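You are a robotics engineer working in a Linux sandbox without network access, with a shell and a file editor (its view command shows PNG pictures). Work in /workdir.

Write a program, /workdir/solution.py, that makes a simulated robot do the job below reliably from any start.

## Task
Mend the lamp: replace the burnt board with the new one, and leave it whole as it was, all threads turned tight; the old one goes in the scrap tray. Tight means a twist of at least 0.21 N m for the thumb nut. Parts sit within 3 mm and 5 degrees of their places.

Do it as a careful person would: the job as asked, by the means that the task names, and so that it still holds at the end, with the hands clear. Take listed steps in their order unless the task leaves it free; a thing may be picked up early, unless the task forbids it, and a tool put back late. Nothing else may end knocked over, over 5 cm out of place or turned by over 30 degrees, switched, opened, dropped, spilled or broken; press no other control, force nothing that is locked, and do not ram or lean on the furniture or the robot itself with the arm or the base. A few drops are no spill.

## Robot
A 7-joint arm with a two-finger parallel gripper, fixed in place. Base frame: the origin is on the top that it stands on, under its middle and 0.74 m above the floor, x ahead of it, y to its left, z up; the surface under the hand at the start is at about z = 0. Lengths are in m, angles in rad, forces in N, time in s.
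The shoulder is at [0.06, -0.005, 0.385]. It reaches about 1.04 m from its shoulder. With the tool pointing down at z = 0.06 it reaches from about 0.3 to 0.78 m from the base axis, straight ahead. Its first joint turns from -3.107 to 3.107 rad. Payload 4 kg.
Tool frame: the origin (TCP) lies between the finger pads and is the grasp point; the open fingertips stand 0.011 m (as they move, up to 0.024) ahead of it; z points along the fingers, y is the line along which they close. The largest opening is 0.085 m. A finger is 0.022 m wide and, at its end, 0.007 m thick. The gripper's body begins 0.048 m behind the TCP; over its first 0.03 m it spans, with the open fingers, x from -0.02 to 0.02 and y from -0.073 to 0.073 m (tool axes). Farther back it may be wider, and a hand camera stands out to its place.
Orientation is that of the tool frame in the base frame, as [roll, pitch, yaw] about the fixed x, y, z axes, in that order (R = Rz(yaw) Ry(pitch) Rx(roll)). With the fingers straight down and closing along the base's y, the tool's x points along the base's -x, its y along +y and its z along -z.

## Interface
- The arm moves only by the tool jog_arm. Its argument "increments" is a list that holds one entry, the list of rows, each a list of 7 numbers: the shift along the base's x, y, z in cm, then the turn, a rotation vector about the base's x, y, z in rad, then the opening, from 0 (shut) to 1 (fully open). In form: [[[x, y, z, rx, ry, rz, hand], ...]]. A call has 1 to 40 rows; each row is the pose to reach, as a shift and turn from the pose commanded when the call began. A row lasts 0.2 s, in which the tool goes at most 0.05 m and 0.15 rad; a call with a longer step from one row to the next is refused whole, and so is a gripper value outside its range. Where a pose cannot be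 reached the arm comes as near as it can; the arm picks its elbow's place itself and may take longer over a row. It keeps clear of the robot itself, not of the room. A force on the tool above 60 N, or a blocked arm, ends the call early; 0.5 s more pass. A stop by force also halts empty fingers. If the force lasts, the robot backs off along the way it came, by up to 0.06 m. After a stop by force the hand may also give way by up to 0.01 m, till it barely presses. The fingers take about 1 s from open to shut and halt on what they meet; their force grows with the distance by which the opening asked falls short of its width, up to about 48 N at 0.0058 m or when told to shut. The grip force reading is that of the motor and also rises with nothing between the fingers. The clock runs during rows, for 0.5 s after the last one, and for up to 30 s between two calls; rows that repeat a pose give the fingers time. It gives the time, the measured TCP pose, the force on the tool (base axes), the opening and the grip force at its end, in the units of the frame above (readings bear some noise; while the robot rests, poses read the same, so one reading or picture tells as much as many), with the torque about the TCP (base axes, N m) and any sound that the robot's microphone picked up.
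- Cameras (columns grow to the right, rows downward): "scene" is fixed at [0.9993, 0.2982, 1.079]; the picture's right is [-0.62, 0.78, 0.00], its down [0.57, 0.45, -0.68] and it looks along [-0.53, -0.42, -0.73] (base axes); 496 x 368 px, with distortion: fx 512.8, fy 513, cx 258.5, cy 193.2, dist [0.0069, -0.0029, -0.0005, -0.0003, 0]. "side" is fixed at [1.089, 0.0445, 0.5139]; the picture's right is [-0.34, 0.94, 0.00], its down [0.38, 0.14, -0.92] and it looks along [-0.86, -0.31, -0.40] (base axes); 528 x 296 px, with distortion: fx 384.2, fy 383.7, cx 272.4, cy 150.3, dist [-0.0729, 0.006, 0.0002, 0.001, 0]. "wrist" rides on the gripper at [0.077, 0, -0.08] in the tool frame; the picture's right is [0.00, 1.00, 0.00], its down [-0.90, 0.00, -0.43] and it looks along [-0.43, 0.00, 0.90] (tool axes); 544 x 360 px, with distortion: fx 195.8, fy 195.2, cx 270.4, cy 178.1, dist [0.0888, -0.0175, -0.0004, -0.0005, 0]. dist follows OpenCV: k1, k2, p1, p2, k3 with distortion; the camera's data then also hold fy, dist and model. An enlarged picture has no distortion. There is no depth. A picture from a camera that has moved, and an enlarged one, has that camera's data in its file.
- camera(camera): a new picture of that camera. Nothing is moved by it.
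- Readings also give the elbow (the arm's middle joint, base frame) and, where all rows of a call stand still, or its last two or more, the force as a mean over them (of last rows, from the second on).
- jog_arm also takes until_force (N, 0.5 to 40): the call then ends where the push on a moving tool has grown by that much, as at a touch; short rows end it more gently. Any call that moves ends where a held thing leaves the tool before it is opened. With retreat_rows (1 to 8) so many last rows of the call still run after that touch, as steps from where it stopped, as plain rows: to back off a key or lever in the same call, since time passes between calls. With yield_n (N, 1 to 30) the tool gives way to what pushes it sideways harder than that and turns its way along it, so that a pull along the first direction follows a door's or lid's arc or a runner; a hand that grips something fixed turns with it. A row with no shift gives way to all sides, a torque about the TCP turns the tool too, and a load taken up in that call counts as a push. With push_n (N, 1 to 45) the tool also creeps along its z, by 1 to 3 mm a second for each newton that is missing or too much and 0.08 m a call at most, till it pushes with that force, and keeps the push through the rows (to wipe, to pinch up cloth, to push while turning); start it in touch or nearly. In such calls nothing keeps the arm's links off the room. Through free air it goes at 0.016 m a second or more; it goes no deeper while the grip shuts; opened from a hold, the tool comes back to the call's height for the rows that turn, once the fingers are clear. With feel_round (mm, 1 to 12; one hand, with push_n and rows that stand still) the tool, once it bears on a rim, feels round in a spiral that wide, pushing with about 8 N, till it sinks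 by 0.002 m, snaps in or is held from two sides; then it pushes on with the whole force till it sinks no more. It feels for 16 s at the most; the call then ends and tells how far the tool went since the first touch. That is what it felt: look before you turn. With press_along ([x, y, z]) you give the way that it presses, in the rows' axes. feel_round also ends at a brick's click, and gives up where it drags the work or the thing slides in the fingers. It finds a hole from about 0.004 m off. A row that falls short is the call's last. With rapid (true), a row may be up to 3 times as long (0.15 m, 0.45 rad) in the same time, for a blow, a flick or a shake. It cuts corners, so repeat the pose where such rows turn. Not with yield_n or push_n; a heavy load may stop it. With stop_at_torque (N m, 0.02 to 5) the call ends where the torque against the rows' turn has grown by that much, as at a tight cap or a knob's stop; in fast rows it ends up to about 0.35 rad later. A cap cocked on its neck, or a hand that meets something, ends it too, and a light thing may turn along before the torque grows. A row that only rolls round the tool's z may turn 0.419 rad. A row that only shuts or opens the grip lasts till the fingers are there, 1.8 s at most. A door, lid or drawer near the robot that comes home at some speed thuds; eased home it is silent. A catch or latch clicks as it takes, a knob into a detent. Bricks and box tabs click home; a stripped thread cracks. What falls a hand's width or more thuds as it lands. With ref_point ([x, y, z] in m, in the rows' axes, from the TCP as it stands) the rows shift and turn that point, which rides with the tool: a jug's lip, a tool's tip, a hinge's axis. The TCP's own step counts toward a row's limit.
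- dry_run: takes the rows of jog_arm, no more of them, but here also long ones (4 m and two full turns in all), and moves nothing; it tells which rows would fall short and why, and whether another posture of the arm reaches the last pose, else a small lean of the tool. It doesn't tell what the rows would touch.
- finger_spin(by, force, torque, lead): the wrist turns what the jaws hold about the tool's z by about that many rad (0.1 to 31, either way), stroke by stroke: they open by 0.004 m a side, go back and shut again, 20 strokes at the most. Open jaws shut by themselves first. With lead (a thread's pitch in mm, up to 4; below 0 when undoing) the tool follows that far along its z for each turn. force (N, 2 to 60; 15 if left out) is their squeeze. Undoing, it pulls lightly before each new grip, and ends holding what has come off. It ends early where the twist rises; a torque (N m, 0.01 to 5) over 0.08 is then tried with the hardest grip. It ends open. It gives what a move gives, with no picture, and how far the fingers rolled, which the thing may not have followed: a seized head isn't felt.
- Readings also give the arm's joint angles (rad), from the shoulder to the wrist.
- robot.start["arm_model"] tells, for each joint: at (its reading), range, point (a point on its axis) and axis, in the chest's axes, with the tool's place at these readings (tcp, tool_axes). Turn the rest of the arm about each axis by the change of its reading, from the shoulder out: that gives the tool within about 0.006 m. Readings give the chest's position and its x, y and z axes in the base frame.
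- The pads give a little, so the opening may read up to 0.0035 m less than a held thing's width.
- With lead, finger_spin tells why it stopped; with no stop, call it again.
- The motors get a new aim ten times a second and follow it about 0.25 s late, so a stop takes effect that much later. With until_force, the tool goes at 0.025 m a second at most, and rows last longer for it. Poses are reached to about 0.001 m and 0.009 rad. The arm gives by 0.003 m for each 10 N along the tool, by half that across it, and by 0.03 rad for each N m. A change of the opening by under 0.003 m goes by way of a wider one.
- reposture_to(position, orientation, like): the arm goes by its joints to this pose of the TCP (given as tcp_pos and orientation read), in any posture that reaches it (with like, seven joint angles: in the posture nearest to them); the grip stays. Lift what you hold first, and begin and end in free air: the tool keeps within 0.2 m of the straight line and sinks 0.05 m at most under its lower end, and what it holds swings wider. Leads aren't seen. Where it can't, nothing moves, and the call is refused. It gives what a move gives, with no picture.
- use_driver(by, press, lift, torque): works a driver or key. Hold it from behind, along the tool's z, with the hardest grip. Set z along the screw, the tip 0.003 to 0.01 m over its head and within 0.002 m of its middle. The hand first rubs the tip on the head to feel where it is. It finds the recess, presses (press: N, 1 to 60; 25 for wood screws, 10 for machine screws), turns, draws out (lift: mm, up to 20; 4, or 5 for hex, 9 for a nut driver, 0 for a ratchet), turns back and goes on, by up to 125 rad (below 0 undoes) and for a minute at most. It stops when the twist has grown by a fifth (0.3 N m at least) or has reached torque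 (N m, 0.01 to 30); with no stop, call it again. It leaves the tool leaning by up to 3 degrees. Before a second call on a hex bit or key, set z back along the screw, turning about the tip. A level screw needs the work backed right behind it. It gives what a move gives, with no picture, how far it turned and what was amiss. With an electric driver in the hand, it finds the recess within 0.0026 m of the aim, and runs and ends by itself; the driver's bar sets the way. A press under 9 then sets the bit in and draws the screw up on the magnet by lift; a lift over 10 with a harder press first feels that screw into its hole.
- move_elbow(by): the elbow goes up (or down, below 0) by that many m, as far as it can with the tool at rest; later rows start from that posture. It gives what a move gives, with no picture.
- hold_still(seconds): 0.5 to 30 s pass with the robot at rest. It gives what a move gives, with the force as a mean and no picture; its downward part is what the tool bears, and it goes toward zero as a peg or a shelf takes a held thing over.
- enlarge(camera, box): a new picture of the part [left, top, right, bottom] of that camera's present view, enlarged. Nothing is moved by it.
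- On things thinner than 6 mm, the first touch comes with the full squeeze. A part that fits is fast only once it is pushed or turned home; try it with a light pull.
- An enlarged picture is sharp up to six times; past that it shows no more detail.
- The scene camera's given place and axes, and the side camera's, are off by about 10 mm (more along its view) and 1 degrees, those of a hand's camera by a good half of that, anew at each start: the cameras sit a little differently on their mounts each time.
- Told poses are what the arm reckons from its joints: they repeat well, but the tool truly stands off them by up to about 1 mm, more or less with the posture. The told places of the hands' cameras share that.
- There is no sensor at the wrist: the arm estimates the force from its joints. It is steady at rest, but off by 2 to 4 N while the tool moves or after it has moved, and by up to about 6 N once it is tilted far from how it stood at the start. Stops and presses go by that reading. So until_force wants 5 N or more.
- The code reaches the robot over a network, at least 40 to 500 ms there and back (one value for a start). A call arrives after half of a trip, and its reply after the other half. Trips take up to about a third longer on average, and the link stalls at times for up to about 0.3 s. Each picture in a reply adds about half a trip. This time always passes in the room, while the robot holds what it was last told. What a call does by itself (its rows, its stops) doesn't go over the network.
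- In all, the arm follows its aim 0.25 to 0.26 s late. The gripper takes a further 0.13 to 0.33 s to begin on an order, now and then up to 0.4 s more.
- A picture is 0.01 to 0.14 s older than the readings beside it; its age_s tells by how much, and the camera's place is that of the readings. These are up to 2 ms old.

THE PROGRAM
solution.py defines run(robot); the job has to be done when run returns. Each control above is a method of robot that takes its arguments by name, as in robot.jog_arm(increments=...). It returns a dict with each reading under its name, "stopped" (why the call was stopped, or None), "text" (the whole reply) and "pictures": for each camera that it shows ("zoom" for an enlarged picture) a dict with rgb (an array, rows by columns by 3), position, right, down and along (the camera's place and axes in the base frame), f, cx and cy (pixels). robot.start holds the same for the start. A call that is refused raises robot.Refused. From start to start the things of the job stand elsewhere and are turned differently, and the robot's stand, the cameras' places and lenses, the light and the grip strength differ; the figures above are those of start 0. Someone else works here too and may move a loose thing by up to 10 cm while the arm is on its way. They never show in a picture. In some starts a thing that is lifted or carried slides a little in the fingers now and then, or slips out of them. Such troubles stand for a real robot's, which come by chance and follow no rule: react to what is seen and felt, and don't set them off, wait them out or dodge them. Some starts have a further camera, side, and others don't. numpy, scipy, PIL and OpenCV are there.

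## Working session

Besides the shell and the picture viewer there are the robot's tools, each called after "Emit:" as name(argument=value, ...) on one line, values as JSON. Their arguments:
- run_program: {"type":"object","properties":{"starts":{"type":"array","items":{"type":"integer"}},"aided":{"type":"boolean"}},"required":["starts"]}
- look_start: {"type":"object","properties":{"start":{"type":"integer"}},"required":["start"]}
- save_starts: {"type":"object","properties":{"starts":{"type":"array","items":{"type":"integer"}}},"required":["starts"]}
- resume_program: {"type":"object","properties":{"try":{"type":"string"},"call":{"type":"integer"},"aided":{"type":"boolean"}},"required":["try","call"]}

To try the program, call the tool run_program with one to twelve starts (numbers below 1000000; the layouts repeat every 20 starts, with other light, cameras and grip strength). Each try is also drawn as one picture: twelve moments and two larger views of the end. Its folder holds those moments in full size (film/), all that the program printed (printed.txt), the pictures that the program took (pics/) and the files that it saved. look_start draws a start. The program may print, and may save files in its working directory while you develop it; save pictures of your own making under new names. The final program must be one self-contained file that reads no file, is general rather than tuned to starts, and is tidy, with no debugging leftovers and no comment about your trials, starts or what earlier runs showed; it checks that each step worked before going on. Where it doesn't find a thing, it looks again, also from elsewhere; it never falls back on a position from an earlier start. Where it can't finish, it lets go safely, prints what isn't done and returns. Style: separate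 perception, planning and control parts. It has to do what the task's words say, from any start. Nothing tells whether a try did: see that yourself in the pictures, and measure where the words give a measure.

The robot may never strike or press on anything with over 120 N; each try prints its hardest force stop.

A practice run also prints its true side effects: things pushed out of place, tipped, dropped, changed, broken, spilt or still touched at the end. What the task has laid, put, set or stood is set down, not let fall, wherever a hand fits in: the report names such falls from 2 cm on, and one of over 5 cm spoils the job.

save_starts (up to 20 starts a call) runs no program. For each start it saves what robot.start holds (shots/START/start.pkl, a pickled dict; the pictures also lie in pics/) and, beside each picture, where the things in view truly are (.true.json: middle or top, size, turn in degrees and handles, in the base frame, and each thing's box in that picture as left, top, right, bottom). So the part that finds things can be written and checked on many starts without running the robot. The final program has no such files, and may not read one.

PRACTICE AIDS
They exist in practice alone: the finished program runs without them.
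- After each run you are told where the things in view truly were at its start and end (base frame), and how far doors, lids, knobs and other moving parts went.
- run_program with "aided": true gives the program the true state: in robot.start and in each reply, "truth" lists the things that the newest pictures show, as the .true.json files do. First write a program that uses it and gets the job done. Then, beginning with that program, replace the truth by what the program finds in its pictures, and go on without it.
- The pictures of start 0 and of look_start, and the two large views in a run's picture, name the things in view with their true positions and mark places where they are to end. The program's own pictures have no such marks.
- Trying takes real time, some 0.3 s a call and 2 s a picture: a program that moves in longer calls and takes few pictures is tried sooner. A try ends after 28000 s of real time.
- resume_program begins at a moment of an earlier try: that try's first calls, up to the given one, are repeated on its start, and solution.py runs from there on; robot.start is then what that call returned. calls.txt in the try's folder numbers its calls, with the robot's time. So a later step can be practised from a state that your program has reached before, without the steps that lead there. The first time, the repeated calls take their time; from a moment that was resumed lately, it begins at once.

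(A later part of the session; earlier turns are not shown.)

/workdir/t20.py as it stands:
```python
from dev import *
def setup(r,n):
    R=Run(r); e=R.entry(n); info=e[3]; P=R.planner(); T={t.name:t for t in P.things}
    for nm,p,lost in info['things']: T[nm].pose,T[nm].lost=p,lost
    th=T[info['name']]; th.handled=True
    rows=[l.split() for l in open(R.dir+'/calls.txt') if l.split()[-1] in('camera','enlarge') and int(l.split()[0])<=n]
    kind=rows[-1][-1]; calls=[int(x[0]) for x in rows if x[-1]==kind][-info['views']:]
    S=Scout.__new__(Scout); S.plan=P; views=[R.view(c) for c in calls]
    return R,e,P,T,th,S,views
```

```bash
cd /workdir && cat src/40_planning*
```

```text
# ======================================================================================
# Planning: reach, grasps, goals and routes
# ======================================================================================

SHOULDER = np.array([0.06, 0.0, 0.385])
UPPER_ARM, FOREARM, HAND_LENGTH = 0.4208, 0.3143, 0.3095
TIP_GAP = 2.5 * MM
SAFE_HEIGHT = 0.38
LEANS = np.array([0, -10, 10, -20, 20, -30, 30, 38, 45, 52, 60]) * DEG

# Costs of grasps: the most for one that sets a part in its seat, the most for any proper one, and that of a skew one.
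NEAT, PROPER, ASKEW = 0.4, 4.0, 5.0

# Tilts at which an overturned thing may be let go, so that it comes to rest upright or nearer to that.
BAR_TILTS, NUT_TILTS = np.array([50]) * DEG, np.array([14, 53, 90, 109]) * DEG


def azimuth(point):
    return bearing(np.asarray(point) - SHOULDER)


def radius(point):
    return np.linalg.norm(np.asarray(point)[..., :2] - SHOULDER[:2], axis=-1)


def posture(tool):
    """The joint angles that reach a tool pose with the elbow up, or None if there are none."""
    wrist = tool[:3, 3] - HAND_LENGTH * tool[:3, 2] - SHOULDER
    span, out = np.linalg.norm(wrist), np.linalg.norm(wrist[:2])
    if not 0.243 < span < 0.722 or out < 0.15:
        return None
    bend = np.arccos((span ** 2 - UPPER_ARM ** 2 - FOREARM ** 2) / (2 * UPPER_ARM * FOREARM))
    lift = np.arctan2(out, wrist[2]) - np.arctan2(FOREARM * np.sin(bend), UPPER_ARM + FOREARM * np.cos(bend))
    hand = (turn(Z * bearing(wrist)) @ turn(Y * (lift + bend))).T @ tool[:3, :3] @ np.diag([-1, -1, 1])
    sign = 1 if hand[0, 2] >= 0 else -1
    twist, pitch = np.arctan2(sign * hand[1, 2], sign * hand[0, 2]), sign * np.arccos(np.clip(hand[2, 2], -1, 1))
    roll = np.arctan2(hand[1, 0] - hand[0, 1], hand[0, 0] + hand[1, 1])
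    if abs(pitch) > 1.9 or abs(roll) > 2.3:
        return None
    return [bearing(wrist), lift, 0.0, bend, -twist, pitch, wrap(twist - roll)]


def polar(tool):
    """A tool pose about the first joint: azimuth, radius, height, roll from outward, and tilt."""
    around = azimuth(tool[:3, 3])
    local = turn(-Z * around) @ tool[:3, :3]
    tilt = unit(np.cross(-Z, local[:, 2])) * angle_between(-Z, local[:, 2])
    return np.r_[around, radius(tool[:3, 3]), tool[2, 3], bearing(turn(-tilt) @ local[:, 0]), tilt]


def from_polar(values):
    around, out, z, roll = values[:4]
    rotation = turn(Z * around) @ turn(values[4:]) @ hand_pose((0, 0, 0), roll)[:3, :3]
    return pose(SHOULDER * (1, 1, 0) + out * heading(around) + z * Z, rotation)


def outward(yaw, point):
    """Of a line's two directions, the one that points away from the robot."""
    return yaw if np.cos(yaw - azimuth(point)) >= 0 else wrap(yaw + np.pi)


def on_end(thing):
    """Whether it is a nut with its axis upright, either way up."""
    return thing.shape.round and abs(thing.pose[2, 2]) > 0.95


def lying(thing):
    """A frame in the thing's middle, x along it and z up as it lies, with its width and half height."""
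    axes, half = thing.pose[:3, :3], thing.shape.half
    if thing.shape.round:
        frame = flat_pose(*thing.pose[:3, 3], bearing(axes[:, 0 if on_end(thing) else 2]))
        return frame, 2 * half[0], resting_height(thing.shape, axes)
    along, top = axes[:, 0], 2 if abs(axes[2, 2]) >= abs(axes[2, 1]) else 1
    up = axes[:, top] * np.sign(axes[2, top])
    return pose(thing.pose[:3, 3], np.column_stack([along, np.cross(up, along), up])), 2 * half[3 - top], half[top]


def attitude_of(thing):
    """How a thing is turned, apart from its heading and from any leaning."""
    return lying(thing)[0][:3, :3].T @ thing.pose[:3, :3]


def grasps(thing):
    """Ways to take a thing across its width, as (cost, tool pose); a plain one from above is cheapest.

    A tipped nut may also be taken askew, at a high cost, because it then turns in the fingers as it likes.
    """
    frame, width, drop = lying(thing)
    reach, raises = fingertip_reach(width), [0.0]
    if thing.shape.round:
        offsets = {0.0: 0.0, -7 * MM: 0.7, 7 * MM: 0.7}
        yaws = {k * np.pi / 12: 0.3 * (k % 2) if on_end(thing) or k % 12 == 0 else ASKEW for k in range(24)}
        frame = shifted(frame, thing.pose[:3, 2] * (1, 1, 0) * (thing.shape.half[2] + NUT_NECK) / 2)
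    else:
        offsets = {x: 12 * abs(x) for x in np.arange(-5, 6) * 0.015 if abs(x) <= thing.shape.half[0] - 0.019}
        yaws = {0.0: 0.0, np.pi: 0.0}
    if drop > 0.015 or not rests_on_bench(thing.shape, thing.pose) and frame[2, 2] < np.cos(3 * DEG):
        raises += [3 * MM, max(2 * drop - 0.02, min(6 * MM, 2 * drop - 7 * MM))]
    for yaw, offset, lean, higher in itertools.product(yaws, offsets, LEANS, raises):
        height = TIP_GAP + higher - drop + reach * np.cos(lean) + 0.011 * abs(np.sin(lean))
        along = offset - (reach - 6 * MM) * np.sin(lean)
        cost = yaws[yaw] + offsets[offset] + abs(lean) + 20 * higher
        yield cost, frame @ hand_pose(heading(yaw) * along + height * Z, yaw, lean)


def gap_to(shape, place, frame, boxes):
    """The least distance from a shape at a place to some boxes given in a frame."""
    points = apply(inverse(frame) @ place, shape.filling)
    return min(box_distance(points, box).min() for box in boxes)


def way_out(tool):
    """The direction nearest to straight up in which open fingers leave a thing without touching it."""
    return unit(Z - tool[:3, 1] * tool[2, 1])


def push_points(thing):
    """The directions in which to push a thing, each with its places along the lower edge, as (cost, point)."""
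    frame, width, drop = lying(thing)
    for angle in np.arange(0, 2 * np.pi, np.pi / (6 if thing.shape.round else 2)):
        way, flank = heading(angle), not thing.shape.round and abs(np.sin(angle)) > 0.5
        edge = -way * (width / 2 if flank else thing.shape.half[0]) - drop * Z
        offsets = np.array([0, 0.02, -0.02, 0.04, -0.04] if flank else [0, 0.01, -0.01])
        costs = 8 * np.abs(offsets) if flank else 0.3 + 30 * np.abs(offsets)
        points = np.maximum(apply(frame, edge + np.outer(offsets, np.cross(Z, way))), (-np.inf, -np.inf, 0))
        yield unit(frame[:3, :3] @ way * (1, 1, 0)), list(zip(costs, points))


def push_stances(point):
    """Poses of the shut hand with its fingertips just over the bench at a point, the handiest first."""
    stances, around = [], azimuth(point)
    tilts = [np.zeros(3)] + [heading(around + k * np.pi / 4) * a * DEG for k in range(8) for a in (15, 25, 35, 45, 52)]
    for tilt, swing in itertools.product(tilts, (0, 0.6, -0.6, 1.2, -1.2)):
        tool = turned(hand_pose(point, around + swing), tilt) @ pose(-fingertip_reach(0.0) * Z)
        stances.append(shifted(tool, Z * (4 * MM + np.abs(tool[2, :2]) @ (0.011, 0.008))))
    return sorted(stances, key=effort)


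def effort(tool):
    """What a tool pose asks of the arm: tilt and roll, a long stretch, and the wrist going round towards the mast."""
    wrist = tool[:3, 3] - HAND_LENGTH * tool[:3, 2]
    strain = 25 * max(np.linalg.norm(wrist - SHOULDER) - 0.7, 0) + max(azimuth(wrist) - 1.6, 0)
    return 0.4 * (1 + tool[2, 2]) + abs(tool[2, 1]) + 0.1 * abs(polar(tool)[3]) + strain


def overhead(tool):
    """An easy pose high above the bench and clear of the mast, near a tool pose."""
    around, out = polar(tool)[:2]
    return from_polar([min(around, 1.0), np.clip(out, 0.42, 0.6), SAFE_HEIGHT, 0, 0, 0, 0])


class Planner:
    """Holds what is known of the workplace and finds room in it."""

    def __init__(self):
        self.terrain, self.lamp, self.things, self.mishaps = Terrain(), None, [], []

    def misgiving(self, tool):
        """An added cost for tool poses like those at which something has gone wrong before."""
        return sum(max(1.5 - separation(tool, other) / 0.015, 0) for other in self.mishaps)

    def solids(self, without=None):
        base = [] if self.lamp is None else [apply(self.lamp, solid) for solid in BASE_SOLIDS]
        return STAND_SOLIDS + base + [s for t in self.others(without) for s in t.solids()]

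    def fixed_solids(self, without):
        """What must not be pushed: the stand, the lamp and the tray."""
        trays = [solid for other in self.others(without) if other.shape is TRAY for solid in other.solids()]
        return STAND_SOLIDS + self.lamp_solids(without) + trays

    def others(self, thing):
        return [other for other in self.things if other is not thing and not other.lost]

    def elsewhere(self, thing, centre, reach, mapped=True):
        """A test for positions round a centre and on the bench that no other thing of the same colour accounts for."""
        cells = int((thing.shape.half[1] + 0.02) / Terrain.CELL)
        near_bench = ndimage.maximum_filter(self.terrain.bench, 2 * cells + 1)

        def allowed(positions):
            free = np.linalg.norm(positions[:, :2] - centre[:2], axis=1) < reach
            free &= self.terrain.at(near_bench, positions) | (not mapped)
            for other in self.others(thing):
                if other.shape.tint == thing.shape.tint:
                    free &= np.linalg.norm(positions - other.pose[:3, 3], axis=1) > 0.017
            return free

        return allowed

    def walled_off(self, thing, point):
        """Whether something wide and tall stands between a point and where a dropped thing was last."""
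        tall_things = ndimage.minimum_filter(self.terrain.height, 17) > 0.08
        return thing.handled and self.terrain.at(tall_things, np.linspace(thing.pose[:3, 3], point, 60)).any()

    def lamp_solids(self, without):
        """The lamp as it stands: its base and whatever is on it."""
        base = [apply(self.lamp, solid) for solid in BASE_SOLIDS]
        return base + [s for t in self.others(without) if t.pose[2, 3] > BASE_HALF[2] for s in t.solids()]

    def gaps(self, thing, place):
        """How far a thing at this place would be from each other thing; less than zero where it sinks in."""
        def boxes(shape):
            return shape.solids if shape is TRAY else [shape.corners]

        return {other: gap_to(thing.shape, place, other.pose, boxes(other.shape)) for other in self.others(thing)}

    def displaced(self, thing, place):
        """The loose things that cannot be where they were last seen, if a thing is at this place."""
        return [other for other, room in self.gaps(thing, place).items() if room < -4 * MM and not other.seated()]

    def could_rest(self, thing, place):
        """Whether a thing at this place would touch something, and sink into nothing that is fixed."""
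        shape, gaps = thing.shape, self.gaps(thing, place)
        points = apply(place, shape.filling)
        if np.median(self.terrain.at(self.terrain.height, points)) > points[:, 2].max() + 0.06:
            return False
        lowest, to_base = points[:, 2].min(), gap_to(shape, place, self.lamp, BASE_BLOCKS)
        steady = not shape.round or any(abs(angle_between(place[2, :3], Z) - angle_between(attitude[2], Z)) < 8 * DEG
                                        for attitude in attitudes(shape))
        nearest = min(lowest if steady else np.inf, gap_to(shape, place, self.lamp, BASE_SOLIDS), *gaps.values())
        deepest = min(lowest, to_base, *(room for other, room in gaps.items() if other.seated()))
        return nearest < 6 * MM and deepest > -4 * MM

    def surface(self, without=None):
        return self.terrain.surface(self.solids(without))

    def headroom(self, surface, points):
        return (points[..., 2] - self.terrain.at(surface, points)).min(-1)

    def fits(self, tool, opening, surface, margin=1 * MM):
        """Whether the hand reaches this pose from a little above and meets nothing there."""
        return (self.headroom(surface, apply(tool, hand_points(opening))) > margin
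                and posture(tool) is not None and posture(shifted(tool, 0.04 * Z)) is not None)

    def opening_for(self, tool, width, surface):
        """The widest approach opening that has room, also for closing from it, or None."""
        narrow, wide = (min(width + play, FULL_OPENING) for play in (0.012, 0.022))
        if not (self.fits(tool, narrow, surface) and self.fits(tool, width + 2 * MM, surface, -1 * MM)):
            return None
        return wide if self.fits(tool, wide, surface) else narrow

    def viewpoint(self, target, yaw, away):
        """A free pose that points at the target from about that far, with the wrist bent."""
        surface = ndimage.maximum_filter(self.surface(), 5)
        sideways = np.cross(heading(azimuth(target)), Z)
        for extra, lean in itertools.product(np.arange(9) * 0.04, (0, -10, 10, -20, 20, -30, 30, 40, 50)):
            rotation = turn(sideways * lean * DEG) @ hand_pose((0, 0, 0), yaw)[:3, :3]
            tool = pose(target - (away + extra) * rotation[:, 2], rotation)
            if self.fits(tool, FULL_OPENING, surface, 0.015) and abs(posture(tool)[5]) > 0.55:
                return tool
        raise Trouble("there is no place to look from")

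    def laying(self, thing, grip, goals, surface=None, limit=np.inf, slack=0):
        """The cheapest goal at which a thing held at grip (tool frame) can be let go, as (cost, goal).

        A slack of 1 allows for a grip that has come out a little other than planned.
        """
        best, release = (limit, None), lying(thing)[1] + 0.012
        surface = self.surface(thing) if surface is None else surface
        for cost, goal in goals:
            if cost >= best[0]:
                break
            tool = goal @ inverse(grip)
            if tool[2, 2] < -np.cos((66 + 5 * slack) * DEG):
                cost += effort(tool)
                if cost < best[0] and self.fits(tool, release, surface, -(1.5 + 2 * slack) * MM):
                    best = cost, goal
        return best

    def goal_in_hand(self, thing, grip, goals):
        """Where to let go of a held thing: at one of the goals, or failing that at a stage on the way."""
        for options in itertools.chain([goals], self.staging_goals(thing)):
            for slack in (0, 1):
                goal = self.laying(thing, grip, options, slack=slack)[1]
                if goal is not None:
                    return goal
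        raise Trouble(f"the {thing.name} cannot be set down as it is held")

    def taking(self, thing, goals, limit=PROPER):
        """The cheapest grasp within the cost limit that also serves one of the goals.

        Returns (tool pose, opening), or None.
        """
        surface, width = self.surface(thing), lying(thing)[1]
        options = [(cost + self.misgiving(tool), tool) for cost, tool in grasps(thing) if cost <= limit]
        options = sorted(((cost + 0.5 * effort(tool), tool) for cost, tool in options if cost <= limit),
                         key=lambda option: option[0])
        best, best_cost = None, np.inf
        for cost, tool in options:
            opening = cost < best_cost and self.opening_for(tool, width, surface)
            if opening:
                rest, goal = self.laying(thing, inverse(tool) @ thing.pose, goals, surface, best_cost - cost)
                if goal is not None:
                    best, best_cost = (tool, opening), cost + rest
        return best

    def seat_goals(self, thing):
        """The seat, turned in each way that the part fits it; none for a part that is not upright."""
        if thing.pose[2, 2] < np.cos(30 * DEG):
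            return []
        turns = np.arange(12) * np.pi / 6 if thing.shape.round else (0, np.pi)
        costs = [0.0 if thing.shape.round or thing.shape.face or not angle else 1.0 for angle in turns]
        return [(cost, turned(thing.seat, Z * angle)) for cost, angle in zip(costs, turns)]

    def tray_goals(self, thing, tray):
        level = TRAY_FLOOR - tray.shape.half[2] + lying(thing)[2]
        goals = [(10 * np.hypot(x, y), tray.pose @ flat_pose(x, y, level, yaw) @ pose(rotation=attitude_of(thing)))
                 for x, y, yaw in itertools.product((0, -0.01, 0.01), (0, -0.008, 0.008), (0, np.pi))]
        return sorted(goals, key=lambda goal: goal[0])

    def spot_costs(self, thing, places, surface):
        """For upright poses on the bench: the room round each, and a cost for a long or risky way to the lamp."""
        terrain, shape, home = self.terrain, thing.shape, thing.seat[:3, 3]
        outline, centres = apply_all(places, border_points(*shape.half[:2], 0.02)), places[:, :3, 3]
        room = ndimage.distance_transform_edt(terrain.bench & (surface == 0)) * terrain.CELL
        brink = ndimage.distance_transform_edt(terrain.bench | (terrain.height > 0)) * terrain.CELL
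        space = np.minimum(terrain.at(room, outline).min(1), terrain.at(room, centres))
        low, tall = (surface > 0) & (surface < 0.035), ndimage.maximum_filter(terrain.height, 15) > STUD_TOP
        way = home - centres
        over_low = np.mean([terrain.at(low, outline + share * way[:, None]) for share in (0.25, 0.5)], (0, 2))
        over_tall = np.mean([terrain.at(tall, centres + share * way) for share in (0.2, 0.4, 0.6, 0.8)], 0)
        return space, (2 * np.linalg.norm(way, axis=1) + 0.5 * over_low + 2 * over_tall
                       + 6 * np.maximum(0.055 - space, 0) + 30 * np.maximum(0.035 - space, 0)
                       + 3 * np.maximum(np.abs(radius(centres) - 0.5) - 0.12, 0)
                       + 4 * np.maximum((0.12 if shape.round else 0.06) - terrain.at(brink, outline).min(1), 0))

    def free_spots(self, thing, count, step=0.015):
        """Places on the bench near the lamp, in easy reach and away from its edge, as (cost, upright pose)."""
        shape = thing.shape
        reserved = [s for t in self.things if t is not thing and t.spot is not None for s in t.solids(t.spot)]
        surface = self.terrain.surface(self.solids(thing) + reserved)
        turns = (0,) if shape.round else np.arange(-2, 4) * np.pi / 6
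        spots = box_points((-0.42, -0.3, shape.half[2]), (0.42, 0.3, shape.half[2]), step)
        places = np.tile(np.eye(4), (len(turns), len(spots), 1, 1))
        places[..., :3, :3] = np.array([turn(Z * angle) for angle in turns])[:, None]
        places[..., :3, 3] = spots
        places = self.lamp @ places.reshape(-1, 4, 4)
        space, costs = self.spot_costs(thing, places, surface)
        costs += 0.1 * np.abs(np.repeat(turns, len(spots)))
        wide, opening = ndimage.maximum_filter(surface, 5), shape.size[1] + 0.012

        def handy(i):
            centre = places[i, :3, 3]
            plain = hand_pose((*centre[:2], 0.027), outward(bearing(places[i, :3, 0]), centre))
            return space[i] >= 0.025 and 0.29 < radius(centre) < 0.74 and self.fits(plain, opening, wide)

        return [(costs[i], places[i]) for i in itertools.islice(filter(handy, np.argsort(costs)), count)]

    def reserve_spots(self, things):
        """Gives each thing a parking spot of its own. Returns whether there was room for all."""
        for thing in things:
            thing.spot = None
        for thing in things:
            thing.spot = next((spot for _, spot in self.free_spots(thing, 1)), None)
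        return all(thing.spot is not None for thing in things)

    def parking_goals(self, thing, ways=(UPRIGHT,), widely=False):
        """Poses in which to lay a thing on the bench, turned in any of these ways, as (cost, pose), cheapest first."""
        shape, spots = thing.shape, self.free_spots(thing, 60)
        if widely:
            spots = spots[::2] + self.free_spots(thing, 60 if shape.round else 400, 0.035)
        turns = np.arange(-3, 3) * np.pi / 3 if shape.round else (0, np.pi)
        return [(cost, at_height(spot, resting_height(shape, way)) @ pose(rotation=turn(Z * angle) @ way))
                for cost, spot in sorted(spots, key=lambda spot: spot[0]) for angle in turns for way in ways]

    def staging_goals(self, thing):
        """Lists of goals for a thing that no grasp takes straight to its goal: upright, nearly so, or as it lies."""
        yield self.parking_goals(thing)
        yield self.parking_goals(thing, widely=True)
        tilts, spins = (NUT_TILTS, np.arange(4) * np.pi / 2) if thing.shape.round else (BAR_TILTS, (0, np.pi))
        for tilt in tilts[tilts < angle_between(thing.pose[:3, 2], Z) - 25 * DEG]:
            yield self.parking_goals(thing, [turn(X * tilt) @ turn(Z * spin) for spin in spins], widely=True)
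        if thing.pose[2, 2] < 0.9:
            surface, goals = self.surface(thing), self.parking_goals(thing, [attitude_of(thing)], widely=True)
            handy = (goal for goal in goals if self.easy_to_right(Thing(thing.name, thing.shape, goal[1]), surface))
            yield list(itertools.islice(handy, 24))

    def easy_to_right(self, thing, surface):
        """Whether an overturned thing lies so that the hand can lean over it as righting it takes."""
        if thing.shape.round:
            return thing.pose[:3, 2] @ heading(azimuth(thing.pose[:3, 3])) > -0.1
        return not thing.on_its_face() or self.end_grasp(thing, surface) is not None

    def end_grasp(self, thing, surface):
        """A grasp at one end of a bar that leans far towards its middle, as (tool pose, opening), or None."""
        for _, tool in sorted(grasps(thing), key=lambda option: -option[0]):
            slant, along = (inverse(thing.pose) @ tool)[0, 2:]
            if abs(along) > thing.shape.half[0] - 0.022 and -slant * np.sign(along) > np.sin(50 * DEG):
                opening = self.opening_for(tool, thing.shape.size[1], surface)
                if opening:
                    return tool, opening
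        return None

    def somersault(self, thing, grip):
        """Tool poses that stand a bar, held by one end, on its other end and lower it upright onto the bench.

        The bar swivels between the pads on the way. Returns the poses and where it ends up, or None.
        """
        surface, half = self.surface(thing), thing.shape.half
        tip, opening = fingertip_reach(2 * half[1]), 2 * half[1] + 0.013
        pad = apply(inverse(grip), box_points((-0.011, 0, tip - 0.037), (0.011, 0, tip), 2 * MM))
        swivel = pad[np.argsort(box_distance(pad, thing.shape.corners * (1, 9, 1)))[:50]].mean(0)
        far = -np.sign(swivel[0])
        for _, goal in self.parking_goals(thing, widely=True):
            heel, axis = apply(goal, half * (far, 0, -1)), far * goal[:3, 1]
            steep = (turned(goal, axis * 77 * DEG, heel) @ inverse(grip))[:3, :3]
            poses = []
            for share in np.linspace(1, 0, 13):
                rotation = turn(axis * 26 * DEG * share) @ steep
                at = apply(turned(goal, axis * 77 * DEG * (1 - share), heel), swivel) - 0.01 * share * far * goal[:3, 0]
                tool = pose(at - rotation @ apply(grip, swivel), rotation)
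                tool = shifted(tool, Z * max(4 * MM - apply(tool, hand_points(2 * half[1]))[:, 2].min(), 0))
                if not self.fits(tool, opening, surface):
                    break
                poses.insert(0, tool)
            else:
                return poses, goal
        return None

    def awkwardness(self, thing, surface):
        """The cost of the handiest grasp that has room, or more if there is none."""
        options = sorted((option for option in grasps(thing) if option[0] < 2), key=lambda option: option[0])
        cost = next((cost for cost, tool in options if self.opening_for(tool, lying(thing)[1], surface)), 2.0)
        return cost + abs(radius(thing.pose[:3, 3]) - 0.5)

    def pushes(self, thing, travels):
        """Ways to slide a thing to where it is easier to take, the best first, as (contact, shift, outcome).

        Other parts may be shoved along, at a cost, and its flanks may slide past fixed things.
        """
        others, fixed, found = self.surface(thing), self.terrain.surface(self.fixed_solids(thing)), []
        present, (frame, width, drop) = self.awkwardness(thing, others), lying(thing)
        settled = flat_pose(*frame[:2, 3], drop, bearing(frame[:3, 0])) @ pose(rotation=attitude_of(thing))
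        half = np.array([thing.shape.half[0], 0.3 * width, drop])
        core = apply(frame, box_points(-half, half, 0.015))
        for (direction, contacts), travel in itertools.product(push_points(thing), travels):
            outcome = Thing(thing.name, thing.shape, shifted(settled, travel * direction))
            swept = np.concatenate([core + share * travel * direction for share in (0.33, 0.67, 1)])
            if self.headroom(fixed, swept) > -4 * MM and self.terrain.at(self.terrain.bench, swept).mean() > 0.8:
                gain = present - self.awkwardness(outcome, others)
                shoving = 0.5 * (self.headroom(others, swept) < -4 * MM)
                if gain > 0.02:
                    found += [(cost + shoving - gain, contact, travel * direction, outcome.pose)
                              for cost, contact in contacts]
        return [push[1:] for push in sorted(found, key=lambda push: push[0])]

    def nudge(self, thing):
        """A push with shut fingers that slides a thing to where it is easier to take.

        Returns the tool's poses at the start and the end and where the thing should then be, or None.
        """
        surface, fixed = self.surface(), self.terrain.surface(self.fixed_solids(thing))
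        for travels in ((0.04, 0.07), (0.11, 0.16)):
            for contact, shift, outcome in self.pushes(thing, travels):
                for stance, gap in itertools.product(push_stances(contact), np.arange(2, 8) * 0.008):
                    start, end = shifted(stance, -gap * unit(shift)), shifted(stance, shift - 0.01 * unit(shift))
                    if (self.fits(start, 0.0, surface) and not self.misgiving(start)
                            and all(self.fits(shifted(end, -back * shift), 0.0, fixed) for back in (0, 0.3, 0.6))):
                        return start, end, outcome
        return None

    def from_under_stand(self, tool, body, carried):
        """The nearest pose on the same level from which the body's points (tool frame) rise past the stand's plate."""
        plate, surface = STAND_SOLIDS[0], self.surface(carried)
        for reach, angle in itertools.product(np.arange(12) * 0.012, np.arange(12) * np.pi / 6):
            goal = shifted(tool, reach * heading(angle))
            points = apply(goal, body)
            if box_distance(points, plate).min() > 4 * MM and (not reach or self.headroom(surface, points) > 0):
                return goal
        return tool

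    def route(self, start, end, body, carried=None):
        """Waypoints round the first joint that keep the body's points (tool frame) over everything.

        A carried thing is kept low and over the bench.
        """
        surface = ndimage.maximum_filter(self.surface(carried), 7)
        first, last = polar(start), polar(end)
        count = 3 + int(distance(start, end) / 0.012 + np.abs(last - first)[3:].sum() / 0.1)
        shares, stride = np.linspace(0, 1, count)[:, None], 2 if carried else 3
        options = []
        for bulge in np.array([0, 1, -1, 2, -2, 3.5, -3.5]) * min(0.04, distance(start, end) / 5):
            steps = first + shares * (last - first)
            steps[:, 1] += bulge * np.sin(np.pi * shares[:, 0])
            if carried:
                steps[:, 2] = min(first[2], last[2])
            points = apply_all(np.array([from_polar(step) for step in steps]), body)
            needed = steps[:, 2] + (0.012 if carried else 0.014) - self.headroom(surface, points)
            heights = ndimage.maximum_filter1d(np.minimum(needed, SAFE_HEIGHT), 2 * stride + 1)
            steps[:, 2] = np.maximum(steps[:, 2], heights)
            poses = [from_polar(step) for step in steps]
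            cost = steps[:, 2].max() + steps[:, 2].mean() + 0.3 * abs(bulge)
            cost += np.mean([posture(p) is None for p in poses]) + 3 * np.mean(needed > SAFE_HEIGHT)
            if carried:
                cost += 1 - self.terrain.at(self.terrain.bench, np.array(poses)[:, :3, 3]).mean()
            options.append((cost, poses))
        poses = min(options, key=lambda option: option[0])[1]
        return poses[:-1:stride] + poses[-1:]
```

```bash
cd /workdir && cat src/65_hands.py
```

```text
# ======================================================================================
# Skills: taking, laying down and screwing
# ======================================================================================

class Workman(Scout):
    """Takes, carries, lays down and screws things, and checks each of these steps."""

    # A stroke turns a nut from this angle on one side of outward to the same on the other.
    STROKE = 1.85
    STROKE_RISE = STROKE / np.pi * THREAD_PITCH

    def __init__(self, robot):
        super().__init__(robot)
        self.aim = None

    def approach(self, thing, tool, opening):
        """Brings the open fingers round a thing, after a last look at it from just above."""
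        arm, before, self.aim = self.arm, lying(thing)[0], tool
        arm.set_opening(opening)
        self.go(shifted(tool, 0.035 * way_out(tool)))
        sighting = self.confirm(thing, [self.detail(thing.shape, thing.pose[:3, 3], self.look())])
        if sighting.quality < LIKELY:
            raise Trouble(f"the {thing.name} is no longer where it was")
        self.accept(thing, sighting)
        if not thing.handled and thing.seated() and not thing.shape.face:
            thing.seat = flat_pose(*thing.pose[:2, 3], thing.seat[2, 3], bearing(thing.pose[:3, 0]))
        thing.handled, after = True, lying(thing)[0]
        swing = wrap(2 * (bearing(after[:3, 0]) - bearing(before[:3, 0]))) / 2
        tool = shifted(turned(tool, Z * swing, before[:3, 3]), (after[:3, 3] - before[:3, 3]) * (1, 1, 0))
        arm.settle(shifted(tool, 0.03 * way_out(tool)), 1 * MM)
        if arm.follow([shifted(tool, 1 * MM * way_out(tool))], 0.025, until_force=9):
            raise Trouble(f"the fingers met something beside the {thing.name}")
        arm.settle(tool, 0.6 * MM)

    def close_on(self, thing):
        self.arm.set_opening(0.0)
        if abs(self.arm.width - lying(thing)[1] + 1 * MM) > 5 * MM:
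            raise Trouble(f"the fingers did not close on the {thing.name}")

    def hold(self, thing):
        """Notes that a thing is in the hand, centred between the fingers."""
        self.held, self.grip, self.aim = thing, inverse(self.arm.tool) @ thing.pose, None
        self.grip[1, 3] = 0

    def held_pose(self):
        return self.arm.tool @ self.grip

    def take(self, thing, tool, opening):
        """Grips a thing and lifts it free."""
        self.approach(thing, tool, opening)
        if thing.shape.round and thing.seated():
            self.unscrew(thing)
        else:
            self.close_on(thing)
            self.hold(thing)
        bottom = apply(self.held_pose(), thing.shape.corners)[:, 2].min()
        on_studs = bottom > PIN_TOP
        if self.arm.feel(Z * (max(STUD_TOP + 6 * MM - bottom, 4 * MM) if on_studs else 0.014), 16):
            raise Trouble(f"the {thing.name} is caught")
        self.check_grip()

    def check_grip(self):
        """Measures where the held thing sits in the fingers. Returns whether it could be seen."""
        thing, tool = self.held, self.arm.tool
        thing.pose = self.held_pose()
        if not self.arm.clamped():
            raise Trouble(f"the {thing.name} is gone from the fingers")
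        sighting = find_in_hand(thing.shape, thing.pose, self.detail(thing.shape, thing.pose[:3, 3], self.look()), tool)
        if sighting.quality > LIKELY:
            thing.pose, self.grip = sighting.pose, inverse(tool) @ sighting.pose
        return sighting.quality > LIKELY

    def let_go(self, place):
        """Opens the fingers and draws them out, leaving the held thing at this place."""
        self.arm.set_opening(min(self.arm.width + 0.013, FULL_OPENING))
        self.held.pose, self.held = place, None
        self.arm.shift(0.035 * way_out(self.arm.tool))

    def height_over(self, goal):
        return self.held_pose()[2, 3] - goal[2, 3]

    def touch_down(self, goal):
        """Lowers the held thing till it touches, a second time more firmly. Returns whether that is at the goal."""
        for force in (6, 9):
            if not self.arm.feel(-Z * (self.height_over(goal) + 0.01), force):
                return False
            if self.height_over(goal) < 8 * MM:
                return True
        return False

    def lay(self, goals):
        """Carries the held thing to the best of the goals and sets it down there."""
        thing = self.held
        goal = self.plan.goal_in_hand(thing, self.grip, goals)
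        if distance(goal, thing.seat) < 1 * MM:
            return self.insert(goal)
        self.go(shifted(goal, 0.014 * Z) @ inverse(self.grip))
        self.check_grip()
        self.arm.settle(shifted(goal, 0.012 * Z) @ inverse(self.grip), 2.5 * MM)
        if not self.touch_down(goal):
            self.plan.terrain.block(apply(goal, thing.shape.corners), 0.02)
            raise Trouble(f"the {thing.name} did not come down where it should")
        self.let_go(goal)
        thing.lost = goal[2, 2] < np.cos(3 * DEG)

    def sink(self, rest):
        """Lowers the held part till it bears on something, and eases it down to where it should rest.

        Returns whether it got there.
        """
        def down():
            return self.height_over(rest) <= 2 * MM

        if not self.arm.feel(-Z * (self.height_over(rest) + 6 * MM)):
            return False
        if not down():
            self.arm.feel_round(3 * MM)
        if not down():
            self.arm.feel(-Z * (self.height_over(rest) + 3 * MM), 8)
        return down()

    def insert(self, seat):
        """Threads the held part onto its studs or pins, and lowers it into its seat or onto its thread."""
        arm, thing = self.arm, self.held
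        above = at_height(seat, STUD_TOP + 6 * MM + thing.shape.half[2])
        rest = shifted(seat, Z * (THREAD_TURNS * THREAD_PITCH if thing.shape.round else 0))
        for attempt in range(4):
            self.go(above @ inverse(self.grip))
            seen = self.check_grip()
            if attempt and not seen or self.plan.laying(thing, self.grip, [(0, rest)])[1] is None:
                break
            arm.settle(above @ inverse(self.grip))
            if self.sink(rest):
                return self.let_go(rest)
            if arm.feel(-Z * self.height_over(above), 12):
                return self.let_go(self.held_pose())
        raise Trouble(f"the {thing.name} does not go into its seat")

    def recover(self):
        """Leaves the hand empty and clear after a step that went wrong."""
        arm, thing = self.arm, self.held
        if self.aim is not None:
            self.plan.mishaps.append(self.aim)
            self.aim = None
        with contextlib.suppress(Trouble):
            if thing and arm.clamped() and not arm.feel(0.02 * Z, 16):
                self.lay(self.plan.parking_goals(thing, [attitude_of(thing)]))
        if self.held:
            with contextlib.suppress(Trouble):
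                if arm.clamped():
                    arm.feel(-Z * arm.tool[2, 3], 14)
            thing.pose, thing.lost, self.held = self.held_pose(), True, None
        with contextlib.suppress(Trouble):
            if arm.clamped():
                arm.set_opening(min(arm.width + 0.013, FULL_OPENING))
            arm.shift(0.05 * way_out(arm.tool), 0.05)

    def nudge(self, thing):
        """Slides a thing with shut fingers to where it is easier to take."""
        push = self.plan.nudge(thing)
        if push is None:
            thing.lost = True
            raise Trouble(f"the {thing.name} lies where the hand cannot get at it")
        start, end, outcome = push
        self.plan.mishaps.append(start)
        self.arm.set_opening(0.0)
        self.go(shifted(start, 0.03 * Z))
        if not self.arm.follow([start], 0.025, until_force=9):
            self.arm.follow([end], 0.025, until_force=20)
            self.arm.shift(-3 * MM * unit(end[:3, 3] - start[:3, 3]))
            thing.pose, thing.lost = outcome, True
        self.arm.shift(0.04 * Z)

    def turn_over(self, thing, tool, opening):
        """Takes a bar that lies on its face by one end and lays it down upright."""
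        self.take(thing, tool, opening)
        plan = self.plan.somersault(thing, self.grip)
        if plan is None:
            raise Trouble(f"there is no room to turn the {thing.name} over")
        poses, goal = plan
        self.go(shifted(poses[0], 0.012 * Z))
        self.arm.feel(-0.02 * Z)
        self.arm.follow(poses[1:], 0.025, until_force=30)
        self.let_go(goal)
        thing.lost = True

    def advance(self, thing, goals, limit):
        """Moves a thing to one of the goals, or else makes that easier for the next time."""
        def carry(targets, most=PROPER):
            grasp = targets and self.plan.taking(thing, targets, most)
            if grasp:
                self.take(thing, *grasp)
                self.lay(targets)
            return bool(grasp)

        if carry(goals, limit):
            return
        grasp = thing.on_its_face() and self.plan.end_grasp(thing, self.plan.surface(thing))
        if grasp and self.plan.somersault(thing, inverse(grasp[0]) @ thing.pose):
            self.turn_over(thing, *grasp)
        elif not any(map(carry, self.plan.staging_goals(thing))):
            if not carry(self.plan.parking_goals(thing, [attitude_of(thing)]), np.inf):
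                self.nudge(thing)

    def bring(self, thing, goals, arrived, limit=PROPER):
        """Moves a thing to one of goals() till it is seen to have arrived(); limit caps the cost of the last grasp."""
        for _ in range(20):
            try:
                self.locate(thing)
                if arrived():
                    return
                self.advance(thing, goals(), limit)
            except Trouble as trouble:
                print(f"Trying again: {trouble}.")
                self.recover()
        raise GiveUp(f"the {thing.name} could not be put where it belongs")

    def regrip(self, nut, swing):
        """Lets go of a nut on its stud and takes it again, the hand swung that far from outward.

        Returns the moment that the open hand read, as the zero for a measurement.
        """
        arm, centre = self.arm, nut.pose[:3, 3]
        height = TIP_GAP + 0.5 * MM - nut.shape.half[2] + fingertip_reach(nut.shape.size[0])
        arm.set_opening(0.037)
        arm.roll(swing - polar(arm.tool)[3], step=0.4)
        arm.settle(hand_pose(centre + Z * height, azimuth(centre) + swing), 0.8 * MM)
        zero = arm.moment[2]
        self.close_on(nut)
        return zero

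    def stroke(self, nut, way, **options):
        """Turns a nut by one stroke, up (way 1) or down (-1) its thread. Returns whether a stop ended it."""
        self.regrip(nut, -way * self.STROKE)
        before, room = polar(self.arm.tool)[3], min(nut.seat[2, 3] - nut.pose[2, 3], 0)
        stopped = self.arm.roll(2 * way * self.STROKE, max(way * self.STROKE_RISE, room), **options)
        nut.pose = shifted(nut.pose, Z * max((polar(self.arm.tool)[3] - before) / (2 * np.pi) * THREAD_PITCH, room))
        return stopped

    def unscrew(self, nut):
        """Turns a nut till a light pull finds it free, and ends holding it."""
        for _ in range(3 * THREAD_TURNS):
            self.stroke(nut, 1)
            if nut.pose[2, 3] - nut.seat[2, 3] > (THREAD_TURNS - 0.8) * THREAD_PITCH:
                self.hold(nut)
                if not self.arm.feel(7 * MM * Z):
                    return
                self.held = None
                self.arm.settle(nut.pose @ inverse(self.grip), 1.5 * MM)
        raise Trouble(f"the {nut.name} does not come off")

    def reach_for(self, nut):
        """Brings the open fingers round a nut on its stud."""
        grasp = self.plan.taking(nut, [(0, nut.pose)])
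        if grasp is None:
            raise Trouble(f"there is no room round the {nut.name}")
        self.approach(nut, *grasp)

    def leave_nut(self):
        self.arm.set_opening(0.04)
        self.arm.shift(0.035 * Z)

    def run_down(self, nut, turns):
        """Turns a nut part of the way down its thread."""
        self.reach_for(nut)
        lowest = max(nut.pose[2, 3] - turns * THREAD_PITCH, nut.seat[2, 3])
        for _ in range(2 * THREAD_TURNS):
            if nut.pose[2, 3] - self.STROKE_RISE > lowest:
                self.stroke(nut, -1, step=0.25, stop_at_torque=1.5 * TIGHT_TORQUE)
        self.leave_nut()

    def strain(self, nut, wanted):
        """Turns a nut on in small steps till it stands the wanted twist. Returns the last twist measured."""
        zero, twist = self.regrip(nut, 0.3), 0.0
        for _ in range(14):
            twist = self.arm.wrench(-0.04) - zero
            if twist >= wanted:
                break
        return twist

    def tighten(self, nut, nearly_home):
        """Screws a nut down and returns the twist that it stood."""
        self.reach_for(nut)
        wanted = 1.8 * TIGHT_TORQUE
        for _ in range(3 * THREAD_TURNS):
            if nearly_home:
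                twist = self.strain(nut, wanted)
                if twist >= wanted:
                    self.leave_nut()
                    return twist
                if twist > 0.5 * TIGHT_TORQUE:
                    wanted = max(0.9 * wanted, 1.3 * TIGHT_TORQUE)
            stopped = self.stroke(nut, -1, step=0.25, stop_at_torque=1.5 * TIGHT_TORQUE)
            nearly_home = stopped or nut.pose[2, 3] < nut.seat[2, 3] + 0.01 * MM
        raise Trouble(f"the {nut.name} does not come tight")
```

```bash
cd /workdir && awk -F'[][ ]' '$2>=545 && $2<=600' runs/027_start86/log.txt | cut -c1-220 | head -70; cat t25.py
```

```text
[545 1045s]    confirm SHIELD (445.0 1.8 6.9 y-0.1 t0.0) q0.98 1 err [ 1.  -0.2 -0.1] yaw -0.1 true tilt 0 
[554 1056s]    find_in_hand SHIELD (445.1 1.3 21.4 y-0.3 t0.1) q0.92 err [0.1 0.3 0.4] yaw -0.3 true tilt 0 from (444.8 1.5 21.4 y-0.1 t0.0)
[554 1056s]    -> grip x-0.0 y0.2 z14.5 pitch 0.6 w0.0580
[554 1056s]    -> armed 7
[554 1056s] insert (400.7 136.9 96.0 y-0.2 t0.0)  q [ 0.   0.9  0.   2.1 -0.2  0.2  0.2]
[556 1056s] INJECTED DROP shield [0.4132, 0.1118, 0.1481]
[556 1056s] PRINT Trying again: the thing slipped out of the fingers.
[556 1056s] recover  q [ 0.4  0.6  0.2  2.1 -0.2  0.5 -0.1]
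[557 1063s] hunt shield  q [ 0.4  0.4  0.2  2.1 -0.1  0.6 -0.2]
[557 1063s] study shield [0.413 0.112 0.   ] {'close': False} q [ 0.4  0.4  0.2  2.1 -0.1  0.6 -0.2]
[567 1080s]    -> (['(432.2 41.4 7.0 y-173.6 t180.0) q0.86', '(436.7 41.9 6.9 y6.4 t0.0) q0.57', '(436.7 67.9 29.0 y3.1 t90.0) q0.15'], 'err [ 0.2 -0.6 -0. ] yaw -0.6 true tilt 180')
[567 1080s] study shield [0.432 0.041 0.007] {'close': True} q [ 0.2  0.4 -0.2  2.   0.1  0.7  1.1]
[576 1103s]    -> (['(433.0 41.8 7.0 y-173.6 t180.0) q0.92', '(441.8 42.8 6.9 y-173.6 t0.1) q0.51', '(417.3 37.3 28.6 y11.0 t90.0) q0.15'], 'err [ 1.  -0.2 -0. ] yaw -0.6 true tilt 180')
[576 1103s] nudge shield  q [ 0.5  0.8  0.6  1.9 -0.6  0.8 -0.7]
[583 1130s] hunt shield  q [ 0.2  0.8  0.1  2.3 -0.3  0.1  0.3]
[583 1130s] study shield [0.503 0.05  0.   ] {'close': False} q [ 0.2  0.8  0.1  2.3 -0.3  0.1  0.3]
[593 1148s]    -> (['(433.1 42.1 7.0 y-173.6 t180.0) q0.86', '(433.2 42.1 7.0 y-173.6 t0.0) q0.59', '(564.3 58.7 7.0 y-172.2 t0.0) q0.06'], 'err [ 0.1  0.1 -0. ] yaw -0.6 true tilt 180')
[593 1148s] study shield [0.433 0.042 0.007] {'close': True} q [ 0.5  0.6  0.5  1.8 -0.4  0.9 -0.8]
from t20 import *
from t11 import lean
def plan_step(P,t,goals,limit):
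    t0=time.time()
    for k,g in enumerate(itertools.chain([goals],P.staging_goals(t),[None])):
        if g is None: g=P.parking_goals(t,[attitude_of(t)]); lim=np.inf
        else: lim=limit if k==0 else PROPER
        r=g and P.taking(t,g,lim)
        if r: return 'stage %d lean %.0f tool %s in thing %s -> %s %.0fs'%(k,lean(r[0]),desc(r[0]),(inverse(t.pose)@r[0])[:3,3].round(3),desc(P.goal_in_hand(t,inverse(r[0])@t.pose,g)),time.time()-t0)
    r=P.nudge(t)
    return 'STUCK' if not r else 'push %s by %s %.0fs'%(desc(r[0]),((r[1]-r[0])[:2,3]*1000).round(),time.time()-t0)
if __name__=='__main__':
  for a in sys.argv[1:]:
    r,n=a.split(':'); n=int(n); r=r if '_' in r else '022_start'+r
    R=Run(r); n=[e[0] for e in R.log if e[1]=='sightings' and e[0]>=n][0]
    R,e,P,T,th,S,views=setup(r,n); th.pose,th.lost=e[4],False
    for t in P.things: t.spot=None
    print(a,n,th.name,desc(th.pose)); print('   ',plan_step(P,th,*((P.tray_goals(th,T['scrap tray']),PROPER) if 'burnt' in th.name else (P.seat_goals(th),NEAT))))
```

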